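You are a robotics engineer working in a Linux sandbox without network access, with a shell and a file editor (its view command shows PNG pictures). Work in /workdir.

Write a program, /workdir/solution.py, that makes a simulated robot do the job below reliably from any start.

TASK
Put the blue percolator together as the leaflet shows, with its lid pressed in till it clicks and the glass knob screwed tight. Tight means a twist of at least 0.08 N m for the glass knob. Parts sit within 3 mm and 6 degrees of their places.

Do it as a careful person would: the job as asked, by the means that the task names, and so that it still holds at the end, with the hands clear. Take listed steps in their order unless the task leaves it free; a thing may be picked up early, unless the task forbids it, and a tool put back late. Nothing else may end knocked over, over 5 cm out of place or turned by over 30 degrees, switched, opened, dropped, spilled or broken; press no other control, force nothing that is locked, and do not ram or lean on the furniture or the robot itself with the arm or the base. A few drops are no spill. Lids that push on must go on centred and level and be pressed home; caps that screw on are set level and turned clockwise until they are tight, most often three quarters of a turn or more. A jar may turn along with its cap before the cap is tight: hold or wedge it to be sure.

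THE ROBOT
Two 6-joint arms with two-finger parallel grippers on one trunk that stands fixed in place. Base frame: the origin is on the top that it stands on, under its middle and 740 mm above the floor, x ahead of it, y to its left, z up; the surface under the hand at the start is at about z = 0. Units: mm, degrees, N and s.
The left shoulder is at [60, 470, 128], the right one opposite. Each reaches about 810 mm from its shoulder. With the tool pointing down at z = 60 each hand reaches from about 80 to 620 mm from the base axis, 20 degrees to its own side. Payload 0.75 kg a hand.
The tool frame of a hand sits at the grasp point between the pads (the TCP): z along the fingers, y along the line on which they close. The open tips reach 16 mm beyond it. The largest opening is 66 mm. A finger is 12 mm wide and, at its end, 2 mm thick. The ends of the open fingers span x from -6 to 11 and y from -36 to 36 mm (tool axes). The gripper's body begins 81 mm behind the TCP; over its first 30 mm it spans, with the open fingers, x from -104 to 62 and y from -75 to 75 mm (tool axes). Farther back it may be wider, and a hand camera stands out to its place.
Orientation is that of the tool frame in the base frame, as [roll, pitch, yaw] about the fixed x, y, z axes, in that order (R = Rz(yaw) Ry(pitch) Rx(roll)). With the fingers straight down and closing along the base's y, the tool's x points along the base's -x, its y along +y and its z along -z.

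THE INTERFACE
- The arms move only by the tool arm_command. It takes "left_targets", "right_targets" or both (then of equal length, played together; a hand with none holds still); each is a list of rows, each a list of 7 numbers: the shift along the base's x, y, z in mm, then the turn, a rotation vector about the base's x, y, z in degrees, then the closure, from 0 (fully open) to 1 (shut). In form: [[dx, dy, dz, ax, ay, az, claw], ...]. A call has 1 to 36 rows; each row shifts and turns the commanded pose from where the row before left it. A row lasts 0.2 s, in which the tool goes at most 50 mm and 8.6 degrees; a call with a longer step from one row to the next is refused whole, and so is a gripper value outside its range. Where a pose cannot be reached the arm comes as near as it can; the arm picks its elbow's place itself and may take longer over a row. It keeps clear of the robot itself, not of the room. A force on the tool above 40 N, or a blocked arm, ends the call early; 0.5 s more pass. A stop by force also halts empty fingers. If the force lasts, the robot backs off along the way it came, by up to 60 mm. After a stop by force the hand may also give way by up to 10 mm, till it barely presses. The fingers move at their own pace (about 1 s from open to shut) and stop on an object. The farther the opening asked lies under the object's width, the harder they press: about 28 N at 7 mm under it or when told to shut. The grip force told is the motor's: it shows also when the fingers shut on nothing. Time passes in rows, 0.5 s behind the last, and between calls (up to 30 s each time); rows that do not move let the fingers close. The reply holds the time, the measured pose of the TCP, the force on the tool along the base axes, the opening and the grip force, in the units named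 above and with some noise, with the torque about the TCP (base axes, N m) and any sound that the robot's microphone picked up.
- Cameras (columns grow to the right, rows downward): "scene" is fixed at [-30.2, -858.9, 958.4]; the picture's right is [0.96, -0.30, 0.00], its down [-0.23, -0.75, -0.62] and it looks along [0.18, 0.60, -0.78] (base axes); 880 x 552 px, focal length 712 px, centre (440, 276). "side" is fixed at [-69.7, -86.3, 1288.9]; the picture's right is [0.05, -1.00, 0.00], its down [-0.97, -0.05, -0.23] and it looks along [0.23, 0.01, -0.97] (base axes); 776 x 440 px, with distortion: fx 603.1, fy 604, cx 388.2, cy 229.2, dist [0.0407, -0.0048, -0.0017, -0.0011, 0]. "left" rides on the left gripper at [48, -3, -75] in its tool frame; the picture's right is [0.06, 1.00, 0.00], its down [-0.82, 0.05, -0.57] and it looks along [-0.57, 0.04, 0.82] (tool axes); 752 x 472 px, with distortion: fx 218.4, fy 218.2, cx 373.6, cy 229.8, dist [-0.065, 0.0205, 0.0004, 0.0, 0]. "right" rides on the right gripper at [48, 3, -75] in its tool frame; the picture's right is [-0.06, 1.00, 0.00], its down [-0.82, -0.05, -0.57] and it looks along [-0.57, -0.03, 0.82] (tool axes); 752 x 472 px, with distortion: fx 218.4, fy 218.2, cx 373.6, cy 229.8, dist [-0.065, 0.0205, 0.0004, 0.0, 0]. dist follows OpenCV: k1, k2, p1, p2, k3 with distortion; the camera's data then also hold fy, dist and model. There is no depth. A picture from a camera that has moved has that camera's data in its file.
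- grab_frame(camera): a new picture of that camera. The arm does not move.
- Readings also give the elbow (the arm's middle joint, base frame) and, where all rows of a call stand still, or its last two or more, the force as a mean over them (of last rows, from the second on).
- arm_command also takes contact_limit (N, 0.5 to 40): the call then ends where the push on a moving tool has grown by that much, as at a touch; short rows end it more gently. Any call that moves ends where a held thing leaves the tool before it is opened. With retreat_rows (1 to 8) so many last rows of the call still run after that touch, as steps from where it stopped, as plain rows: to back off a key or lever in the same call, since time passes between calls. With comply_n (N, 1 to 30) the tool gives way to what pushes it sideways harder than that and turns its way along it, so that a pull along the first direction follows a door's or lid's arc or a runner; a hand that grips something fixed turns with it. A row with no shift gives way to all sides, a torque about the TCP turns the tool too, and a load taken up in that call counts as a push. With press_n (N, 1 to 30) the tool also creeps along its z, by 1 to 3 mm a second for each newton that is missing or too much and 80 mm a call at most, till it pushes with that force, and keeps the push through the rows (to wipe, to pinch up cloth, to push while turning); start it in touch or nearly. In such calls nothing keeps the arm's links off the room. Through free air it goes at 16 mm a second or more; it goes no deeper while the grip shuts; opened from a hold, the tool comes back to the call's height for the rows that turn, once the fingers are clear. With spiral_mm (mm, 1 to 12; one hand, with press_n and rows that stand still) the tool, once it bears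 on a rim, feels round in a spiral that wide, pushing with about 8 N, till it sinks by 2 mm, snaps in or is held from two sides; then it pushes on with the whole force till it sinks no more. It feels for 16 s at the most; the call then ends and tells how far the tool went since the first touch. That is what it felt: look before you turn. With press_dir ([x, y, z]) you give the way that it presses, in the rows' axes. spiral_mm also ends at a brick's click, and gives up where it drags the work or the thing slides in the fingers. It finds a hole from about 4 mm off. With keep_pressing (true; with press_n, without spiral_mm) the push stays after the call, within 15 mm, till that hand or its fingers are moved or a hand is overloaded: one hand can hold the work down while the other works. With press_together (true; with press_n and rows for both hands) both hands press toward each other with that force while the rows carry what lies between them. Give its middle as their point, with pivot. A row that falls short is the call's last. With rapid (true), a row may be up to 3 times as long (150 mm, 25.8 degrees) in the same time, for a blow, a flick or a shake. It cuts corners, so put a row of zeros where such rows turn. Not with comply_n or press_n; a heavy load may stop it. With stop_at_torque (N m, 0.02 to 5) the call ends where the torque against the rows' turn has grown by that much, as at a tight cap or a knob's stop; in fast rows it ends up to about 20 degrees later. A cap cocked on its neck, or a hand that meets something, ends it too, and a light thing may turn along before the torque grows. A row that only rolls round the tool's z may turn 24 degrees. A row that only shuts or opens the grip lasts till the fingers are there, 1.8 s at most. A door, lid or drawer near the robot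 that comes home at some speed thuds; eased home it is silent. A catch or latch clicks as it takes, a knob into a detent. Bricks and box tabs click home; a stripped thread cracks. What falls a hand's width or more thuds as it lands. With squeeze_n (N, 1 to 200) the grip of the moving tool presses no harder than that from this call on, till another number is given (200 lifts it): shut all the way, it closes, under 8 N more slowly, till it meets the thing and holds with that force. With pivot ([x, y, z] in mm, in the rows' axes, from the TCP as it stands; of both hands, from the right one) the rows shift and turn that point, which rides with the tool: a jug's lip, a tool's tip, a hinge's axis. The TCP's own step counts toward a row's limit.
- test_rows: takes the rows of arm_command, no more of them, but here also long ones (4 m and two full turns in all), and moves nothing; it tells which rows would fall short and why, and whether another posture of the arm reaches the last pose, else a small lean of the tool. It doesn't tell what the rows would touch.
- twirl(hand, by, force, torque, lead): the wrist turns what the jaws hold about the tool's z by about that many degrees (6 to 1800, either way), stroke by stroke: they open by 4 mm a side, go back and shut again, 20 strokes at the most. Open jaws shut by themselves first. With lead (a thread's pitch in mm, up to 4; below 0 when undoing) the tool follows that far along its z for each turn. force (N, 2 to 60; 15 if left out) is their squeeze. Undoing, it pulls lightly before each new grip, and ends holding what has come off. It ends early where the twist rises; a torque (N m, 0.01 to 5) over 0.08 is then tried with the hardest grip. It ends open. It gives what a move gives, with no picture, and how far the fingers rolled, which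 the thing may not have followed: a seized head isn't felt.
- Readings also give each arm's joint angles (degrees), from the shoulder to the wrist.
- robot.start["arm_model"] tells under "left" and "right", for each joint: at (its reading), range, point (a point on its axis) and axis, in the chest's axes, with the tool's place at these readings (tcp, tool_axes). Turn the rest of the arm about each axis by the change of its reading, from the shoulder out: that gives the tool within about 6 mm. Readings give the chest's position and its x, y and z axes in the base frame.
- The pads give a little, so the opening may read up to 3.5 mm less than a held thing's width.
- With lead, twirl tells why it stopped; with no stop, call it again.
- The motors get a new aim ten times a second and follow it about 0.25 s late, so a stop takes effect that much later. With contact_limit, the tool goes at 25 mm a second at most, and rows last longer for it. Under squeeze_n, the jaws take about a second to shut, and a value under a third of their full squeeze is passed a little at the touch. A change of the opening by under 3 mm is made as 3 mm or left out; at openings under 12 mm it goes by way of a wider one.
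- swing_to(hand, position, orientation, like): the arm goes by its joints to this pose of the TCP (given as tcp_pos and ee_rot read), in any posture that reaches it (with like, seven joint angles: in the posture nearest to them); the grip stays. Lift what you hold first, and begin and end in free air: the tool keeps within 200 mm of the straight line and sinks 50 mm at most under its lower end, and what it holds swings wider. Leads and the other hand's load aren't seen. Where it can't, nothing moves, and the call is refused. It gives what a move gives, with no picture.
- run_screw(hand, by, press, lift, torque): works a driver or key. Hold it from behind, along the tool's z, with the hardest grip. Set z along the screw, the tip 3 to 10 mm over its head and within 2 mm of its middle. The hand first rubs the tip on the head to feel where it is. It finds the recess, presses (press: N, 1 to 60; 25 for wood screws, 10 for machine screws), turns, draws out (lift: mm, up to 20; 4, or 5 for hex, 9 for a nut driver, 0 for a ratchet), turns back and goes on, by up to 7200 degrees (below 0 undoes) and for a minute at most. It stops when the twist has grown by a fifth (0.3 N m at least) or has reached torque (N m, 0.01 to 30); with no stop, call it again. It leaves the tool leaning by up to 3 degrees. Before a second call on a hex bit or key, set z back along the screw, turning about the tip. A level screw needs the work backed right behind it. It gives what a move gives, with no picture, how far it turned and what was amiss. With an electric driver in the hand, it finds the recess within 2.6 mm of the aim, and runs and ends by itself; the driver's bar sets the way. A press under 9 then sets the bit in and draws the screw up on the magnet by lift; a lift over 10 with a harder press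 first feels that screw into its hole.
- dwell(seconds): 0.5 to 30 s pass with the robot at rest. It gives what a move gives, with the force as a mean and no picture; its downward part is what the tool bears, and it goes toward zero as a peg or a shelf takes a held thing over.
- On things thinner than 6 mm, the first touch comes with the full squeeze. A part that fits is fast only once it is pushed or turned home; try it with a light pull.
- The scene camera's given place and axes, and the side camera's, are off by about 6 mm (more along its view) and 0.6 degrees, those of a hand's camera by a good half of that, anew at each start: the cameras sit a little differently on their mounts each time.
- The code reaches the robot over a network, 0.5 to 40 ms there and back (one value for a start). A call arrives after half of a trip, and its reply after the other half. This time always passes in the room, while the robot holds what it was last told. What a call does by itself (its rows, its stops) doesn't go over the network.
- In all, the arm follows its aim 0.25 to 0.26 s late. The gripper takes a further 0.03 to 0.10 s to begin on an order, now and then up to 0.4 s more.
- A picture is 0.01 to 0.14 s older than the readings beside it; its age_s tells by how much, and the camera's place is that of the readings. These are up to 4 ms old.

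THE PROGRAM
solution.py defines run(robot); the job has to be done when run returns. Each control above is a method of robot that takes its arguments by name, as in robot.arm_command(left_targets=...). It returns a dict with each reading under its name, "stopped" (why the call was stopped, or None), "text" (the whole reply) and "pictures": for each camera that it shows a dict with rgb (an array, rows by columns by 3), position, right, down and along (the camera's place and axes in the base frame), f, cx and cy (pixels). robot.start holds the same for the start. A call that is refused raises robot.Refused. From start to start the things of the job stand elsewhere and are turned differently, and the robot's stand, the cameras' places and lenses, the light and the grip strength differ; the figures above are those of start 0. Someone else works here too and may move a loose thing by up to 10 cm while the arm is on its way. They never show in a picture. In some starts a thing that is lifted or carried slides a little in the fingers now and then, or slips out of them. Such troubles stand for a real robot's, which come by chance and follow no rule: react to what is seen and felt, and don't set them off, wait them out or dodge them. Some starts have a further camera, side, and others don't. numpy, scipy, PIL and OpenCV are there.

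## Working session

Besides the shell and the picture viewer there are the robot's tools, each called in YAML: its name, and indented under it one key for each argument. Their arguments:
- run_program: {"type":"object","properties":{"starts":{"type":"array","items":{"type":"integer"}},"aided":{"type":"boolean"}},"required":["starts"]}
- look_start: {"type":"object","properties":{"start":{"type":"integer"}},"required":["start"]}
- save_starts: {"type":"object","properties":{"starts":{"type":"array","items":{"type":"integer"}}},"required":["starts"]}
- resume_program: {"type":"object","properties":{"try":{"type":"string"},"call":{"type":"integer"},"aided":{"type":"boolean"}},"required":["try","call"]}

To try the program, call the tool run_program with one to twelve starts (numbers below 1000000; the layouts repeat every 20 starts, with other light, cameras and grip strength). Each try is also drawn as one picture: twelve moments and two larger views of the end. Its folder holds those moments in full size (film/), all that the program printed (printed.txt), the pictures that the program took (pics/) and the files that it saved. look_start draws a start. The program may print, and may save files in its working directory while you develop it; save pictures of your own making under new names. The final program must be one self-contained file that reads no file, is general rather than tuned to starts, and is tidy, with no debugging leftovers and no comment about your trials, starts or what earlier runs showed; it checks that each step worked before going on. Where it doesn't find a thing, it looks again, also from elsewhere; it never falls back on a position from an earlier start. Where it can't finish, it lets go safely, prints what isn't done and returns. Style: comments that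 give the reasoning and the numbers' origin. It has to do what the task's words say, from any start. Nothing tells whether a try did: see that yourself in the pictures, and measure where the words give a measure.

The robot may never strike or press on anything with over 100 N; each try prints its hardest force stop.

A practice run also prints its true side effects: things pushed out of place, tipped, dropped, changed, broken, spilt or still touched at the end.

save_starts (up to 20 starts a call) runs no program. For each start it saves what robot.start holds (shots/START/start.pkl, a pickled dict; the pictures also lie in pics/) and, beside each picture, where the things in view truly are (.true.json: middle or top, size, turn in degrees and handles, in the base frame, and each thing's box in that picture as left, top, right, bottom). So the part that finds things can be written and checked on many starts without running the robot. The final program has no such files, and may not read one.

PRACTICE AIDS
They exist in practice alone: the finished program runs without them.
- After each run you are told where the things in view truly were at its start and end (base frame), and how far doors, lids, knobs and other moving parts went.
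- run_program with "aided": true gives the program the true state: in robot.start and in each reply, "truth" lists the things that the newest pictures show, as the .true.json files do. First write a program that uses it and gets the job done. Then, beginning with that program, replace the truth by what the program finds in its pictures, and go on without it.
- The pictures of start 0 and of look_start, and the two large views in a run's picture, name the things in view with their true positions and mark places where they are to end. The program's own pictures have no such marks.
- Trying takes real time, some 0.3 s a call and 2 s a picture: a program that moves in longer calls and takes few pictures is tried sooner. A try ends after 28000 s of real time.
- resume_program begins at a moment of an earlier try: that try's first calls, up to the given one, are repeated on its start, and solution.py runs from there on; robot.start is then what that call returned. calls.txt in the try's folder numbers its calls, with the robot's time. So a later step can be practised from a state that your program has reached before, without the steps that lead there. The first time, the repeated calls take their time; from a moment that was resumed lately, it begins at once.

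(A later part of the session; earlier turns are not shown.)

View /workdir/tmp/a.png

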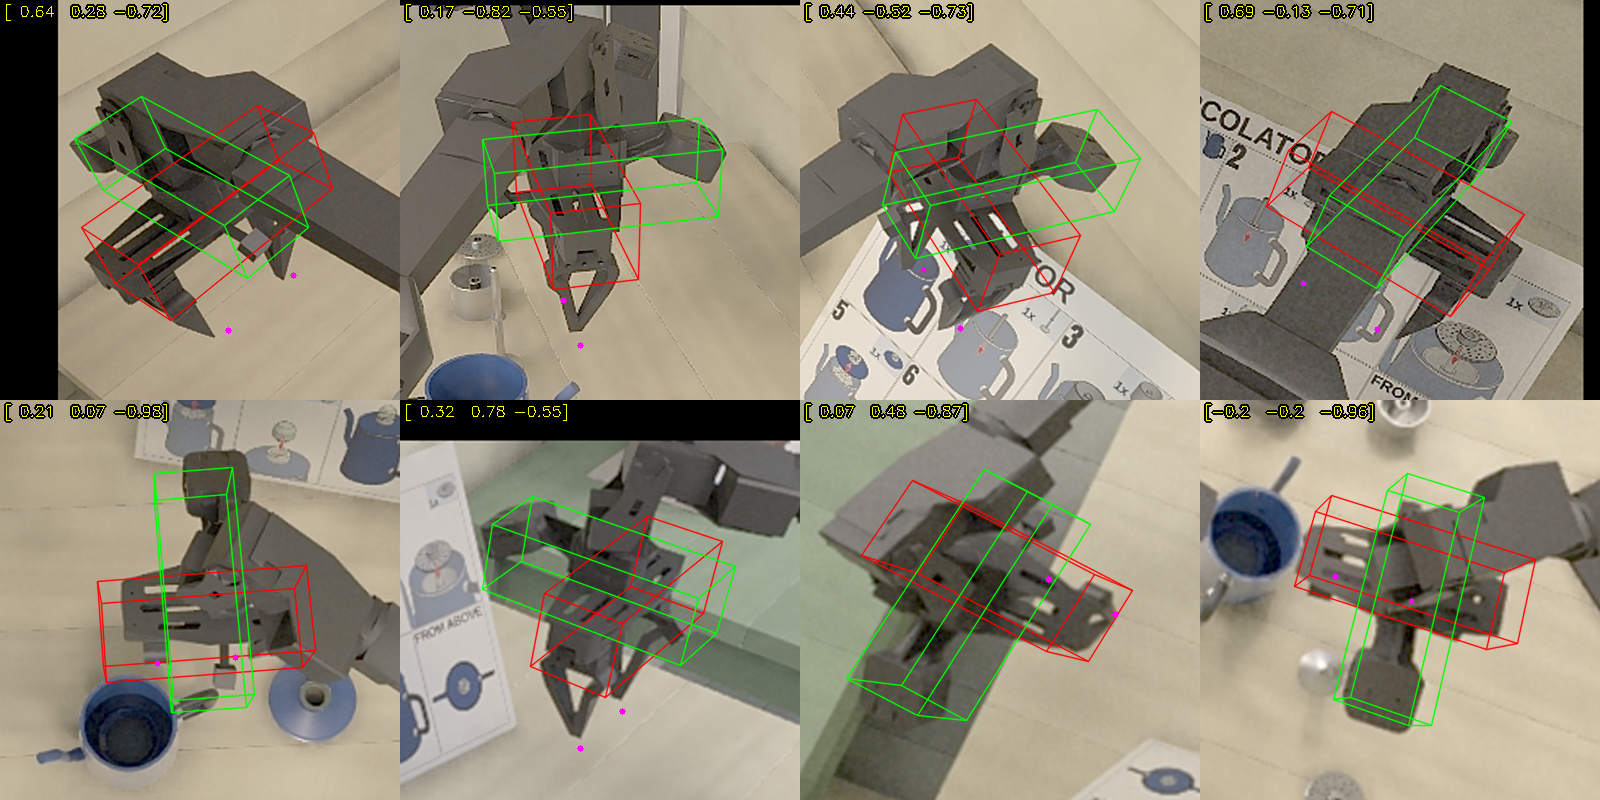

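```bash
cd /workdir && wc -l src/*.py && cat build.sh && cat dev/hooks.py
```

```text
   291 src/a_base.py
   330 src/b_vision.py
   146 src/c_arm.py
   367 src/d_plan.py
   291 src/e_find.py
   569 src/f_job.py
  1994 total
#!/bin/sh
# build.sh            -> final program;  build.sh FILE -> with dev hooks and an experiment
cd /workdir
if [ -z "$1" ]; then cat src/*.py > solution.py; else cat src/*.py dev/hooks.py "$@" > solution.py; fi
python3 -m py_compile solution.py && wc -l solution.py

# ======== development hooks (not part of the final program)
import pickle, time, os, copy, traceback
np.set_printoptions(precision=1,suppress=True,linewidth=200)
NAMES={'percolator pot':'pot','pump stem':'stem','percolator basket':'basket','spreader plate':'plate','percolator lid':'lid','glass knob':'knob','leaflet':'leaflet'}
LOG=[]
def log(*a): LOG.append('%4d '%SPY.n+' '.join(str(x) for x in a))
class Spy:
    def __init__(s,robot):
        global SPY; SPY=s
        s.r=robot; s.start=robot.start; s.Refused=robot.Refused; s.n=0; s.truth={}; s.calls=[]; s.shots=[]; s.states=[]; s.note(robot.start); s.t=0
        if not {'left','right'}<=set(robot.start.get('pictures',{})) or 'left_tcp_pos' not in robot.start:
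            s.start=dict(robot.dwell(seconds=.5)); s.start['pictures']={}; s.n=3
            for c in ('left','right'): r=robot.grab_frame(camera=c); s.note(r); s.start['pictures'].update(r['pictures'])
    def note(s,r):
        s.fresh=set()
        for t in r.get('truth') or []:
            if t['name'] in NAMES: s.truth[NAMES[t['name']]]=t; s.fresh.add(NAMES[t['name']])
    def __getattr__(s,name):
        f=getattr(s.r,name)
        def g(**kw):
            r=f(**kw); s.n+=1; s.note(r); s.t=r.get('t',s.t)
            s.calls.append((s.n,name,kw,{k:v for k,v in r.items() if k!='pictures'}))
            if name!='grab_frame':
                extra=[l for l in r['text'].split('\n') if not l.startswith(('t:','left_','right_','chest','left joints allow','right joints allow','stops so far'))]
                if r.get('stopped') or extra: log('   !!',r.get('stopped'),' | '.join(extra)[:300])
            return r
        return g
def dev_draw(shot,ms,tag,n):
    im=((shot.rgb/255)**.75*255).astype(np.uint8); z=2
    out=cv2.resize(im[:430,126:626],None,fx=z,fy=z,interpolation=cv2.INTER_CUBIC)
    for name,m,ok in ms:
        if m.count:
            for q in m.project(m.shift)[0]: cv2.circle(out,tuple(np.round(((q-[126,0]+.5)*z-.5)*16).astype(int)),14,(255,0,0) if ok else (255,255,0),-1,cv2.LINE_AA,4)
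    out=out[::-1,::-1].copy()
    t='%d %s '%(n,tag)+' '.join('%s %.2f'%(a,m.share) for a,m,ok in ms if m.count)
    cv2.putText(out,t,(4,24),0,.8,(0,0,0),4); cv2.putText(out,t,(4,24),0,.8,(255,255,0),2)
    os.makedirs('dbg',exist_ok=True); cv2.imwrite('dbg/%04d.jpg'%n,out[...,::-1],[1,85])
def tr(n):
    t=SPY.truth.get(n); return '' if not t else '{%s %s t%s y%.0f z%s}'%(n,t['centre'][:2],t['tilt'],t['yaw'],t['foot_top_z'][0])
MS=[]; STACK=[]
_match,_accept=World.match,World.accept
def match_(self,shot,name,last=None):
    m=_match(self,shot,name,last); MS.append([name,m,False]); return m
def accept_(self,m):
    _accept(self,m)
    for e in MS:
        if e[1] is m: e[2]=True
World.match,World.accept=match_,accept_
_look=Job.look
def look_(self,arm,fingers=False):
    W=self.world; MS.clear(); before=copy.deepcopy((W.x,W.P,W.anchor,W.holder,W.leaflet,W.handles,W.on))
    s=_look(self,arm,fingers); h=self.held(arm); tag=STACK[-1] if STACK else ''
    log('  look',' '.join('%s%s %.2f/%d/s%.0f'%('' if ok else '~',n,m.share,m.count,m.surprise) for n,m,ok in MS if m.count and (n!='tool' or not ok)),
        ('| hand %s lean %s gap %.1f %s'%(W.where(h)[:3,3],np.degrees(W.where(h)[:2,2]),arm.gap,tr(h))) if h else '')
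    dev_draw(s,list(MS),tag,SPY.n); SPY.shots.append((SPY.n,tag,arm.side,s.mount,s.gap,before,copy.deepcopy(SPY.truth)))
    return s
Job.look=look_
def traced(cls,name,after=None,save=False):
    f=getattr(cls,name)
    def g(self,*a,**k):
        if cls is Job and name!='find': log(name,*[x.side if isinstance(x,Arm) else (x.side,polar(x.side,x.tool).round(),type(x.grip).__name__,x.spot) if isinstance(x,Leg) else x for x in a if not(isinstance(x,np.ndarray) and x.ndim>1)]); STACK.append(name)
        if save: SPY.states.append((SPY.n,name,dev_state(self)))
        n=SPY.n
        try: r=f(self,*a,**k)
        finally:
            if cls is Job and name!='find': STACK.pop()
        if after and SPY.n>n: after(self,r,SPY.n-n,*a)
        return r
    setattr(cls,name,g)
def dev_state(job):
    W=job.world
    return copy.deepcopy(dict(world=W.__dict__,job={k:v for k,v in job.__dict__.items() if k not in('world','arms')},arms={s:{k:v for k,v in a.__dict__.items() if k not in('robot','world')} for s,a in job.arms.items()}))
def dev_restore(job,run,n):
    st=[s for s in pickle.load(open('/workdir/runs/%s/calls.pkl'%run,'rb'))[2] if s[0]==n][0][2]
    job.world.__dict__.update(st['world']); job.__dict__.update(st['job'])
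    for s,a in job.arms.items(): a.__dict__.update(st['arms'][s])
def found(job,r,k,name):
    W=job.world; log('found',' '.join('%s %s'%(n,(W.where(n)[:2,3]-SPY.truth[n]['centre'][:2]) if n in SPY.truth else W.where(n)[:2,3]) for n in W.anchor if not W.holder[n]),'handle',list(W.handles)[:1],'leaflet',None if W.leaflet is None else W.leaflet[:2,3],tr('pot'))
traced(Job,'find',found)
for n_ in ('pick','fit','put_down','screw','recover','press_home','add','seek','hunt'): traced(Job,n_,save=True)
traced(Job,'leave',lambda j,r,k,arm,n:log('  seat',j.world.where(n)[:3,3]-j.world.where('pot')[:3,3],'lean %.1f'%lean_of(j.world.where(n)),tr(n),tr('pot')))
traced(Job,'inspect',lambda j,r,k,n,p:log('  located %.2f'%r[0],*(() if r[1] is None else (SHAPES[n].middle(r[1]),'lean %.0f az %.0f'%(lean_of(r[1]),heading_of(r[1][:3,2])))),tr(n)))
traced(Arm,'approach',lambda a,r,k,goal,pt,w:log('  approach',k,'calls',a.miss(goal,pt),'drag %.1f'%a.drag))
traced(Arm,'lower',lambda a,r,k,goal,pt,*x:log('  lower',r,k,'calls',a.miss(goal,pt),'F %.1f drag %.1f'%(a.force,a.drag)))
_twist=Job.twist
def twist_(self,arm,*a):
    k=len(SPY.calls); r=_twist(self,arm,*a); C=[c[3] for c in SPY.calls[k:] if c[1]=='arm_command']
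    log('  twist',r,'\n        tq',' '.join('%d'%round(100*c[arm.side+'_wrist_torque'][2]) for c in C),'\n        Fz',' '.join('%.0f'%c[arm.side+'_ft_force'][2] for c in C),'\n        z ',' '.join('%.1f'%c[arm.side+'_tcp_pos'][2] for c in C),'gap',arm.gap)
    if SPY.truth: SPY.grab_frame(camera=arm.side); log('   ',tr('knob'),tr('lid'),tr('pot'))
    return r
Job.twist=twist_
_ps=plan_setting
def plan_setting(world,arm,name,wanted):
    r=_ps(world,arm,name,wanted); log('  setting',r,polar(arm.side,tool_for(leaning(name,world.where(name),r[2]),r[0],r[1])).round()); return r
_print=print
def print(*a): log('PRINT',*a); _print(SPY.n,*[str(x).replace('; the commanded pose is now the measured one','').replace(' (the readings are from after the stop)','') for x in a])
_run=run
def run(robot):
    spy=Spy(robot); t0=time.time()
    try: _run(spy)
    except Exception: log(traceback.format_exc()); _print(traceback.format_exc()[-600:])
    finally:
        _print('calls',spy.n,'t',spy.t,'real %.0f'%(time.time()-t0))
        open('log.txt','w').write('\n'.join(LOG)+'\n'); pickle.dump((spy.calls,spy.shots,spy.states),open('calls.pkl','wb'))
```

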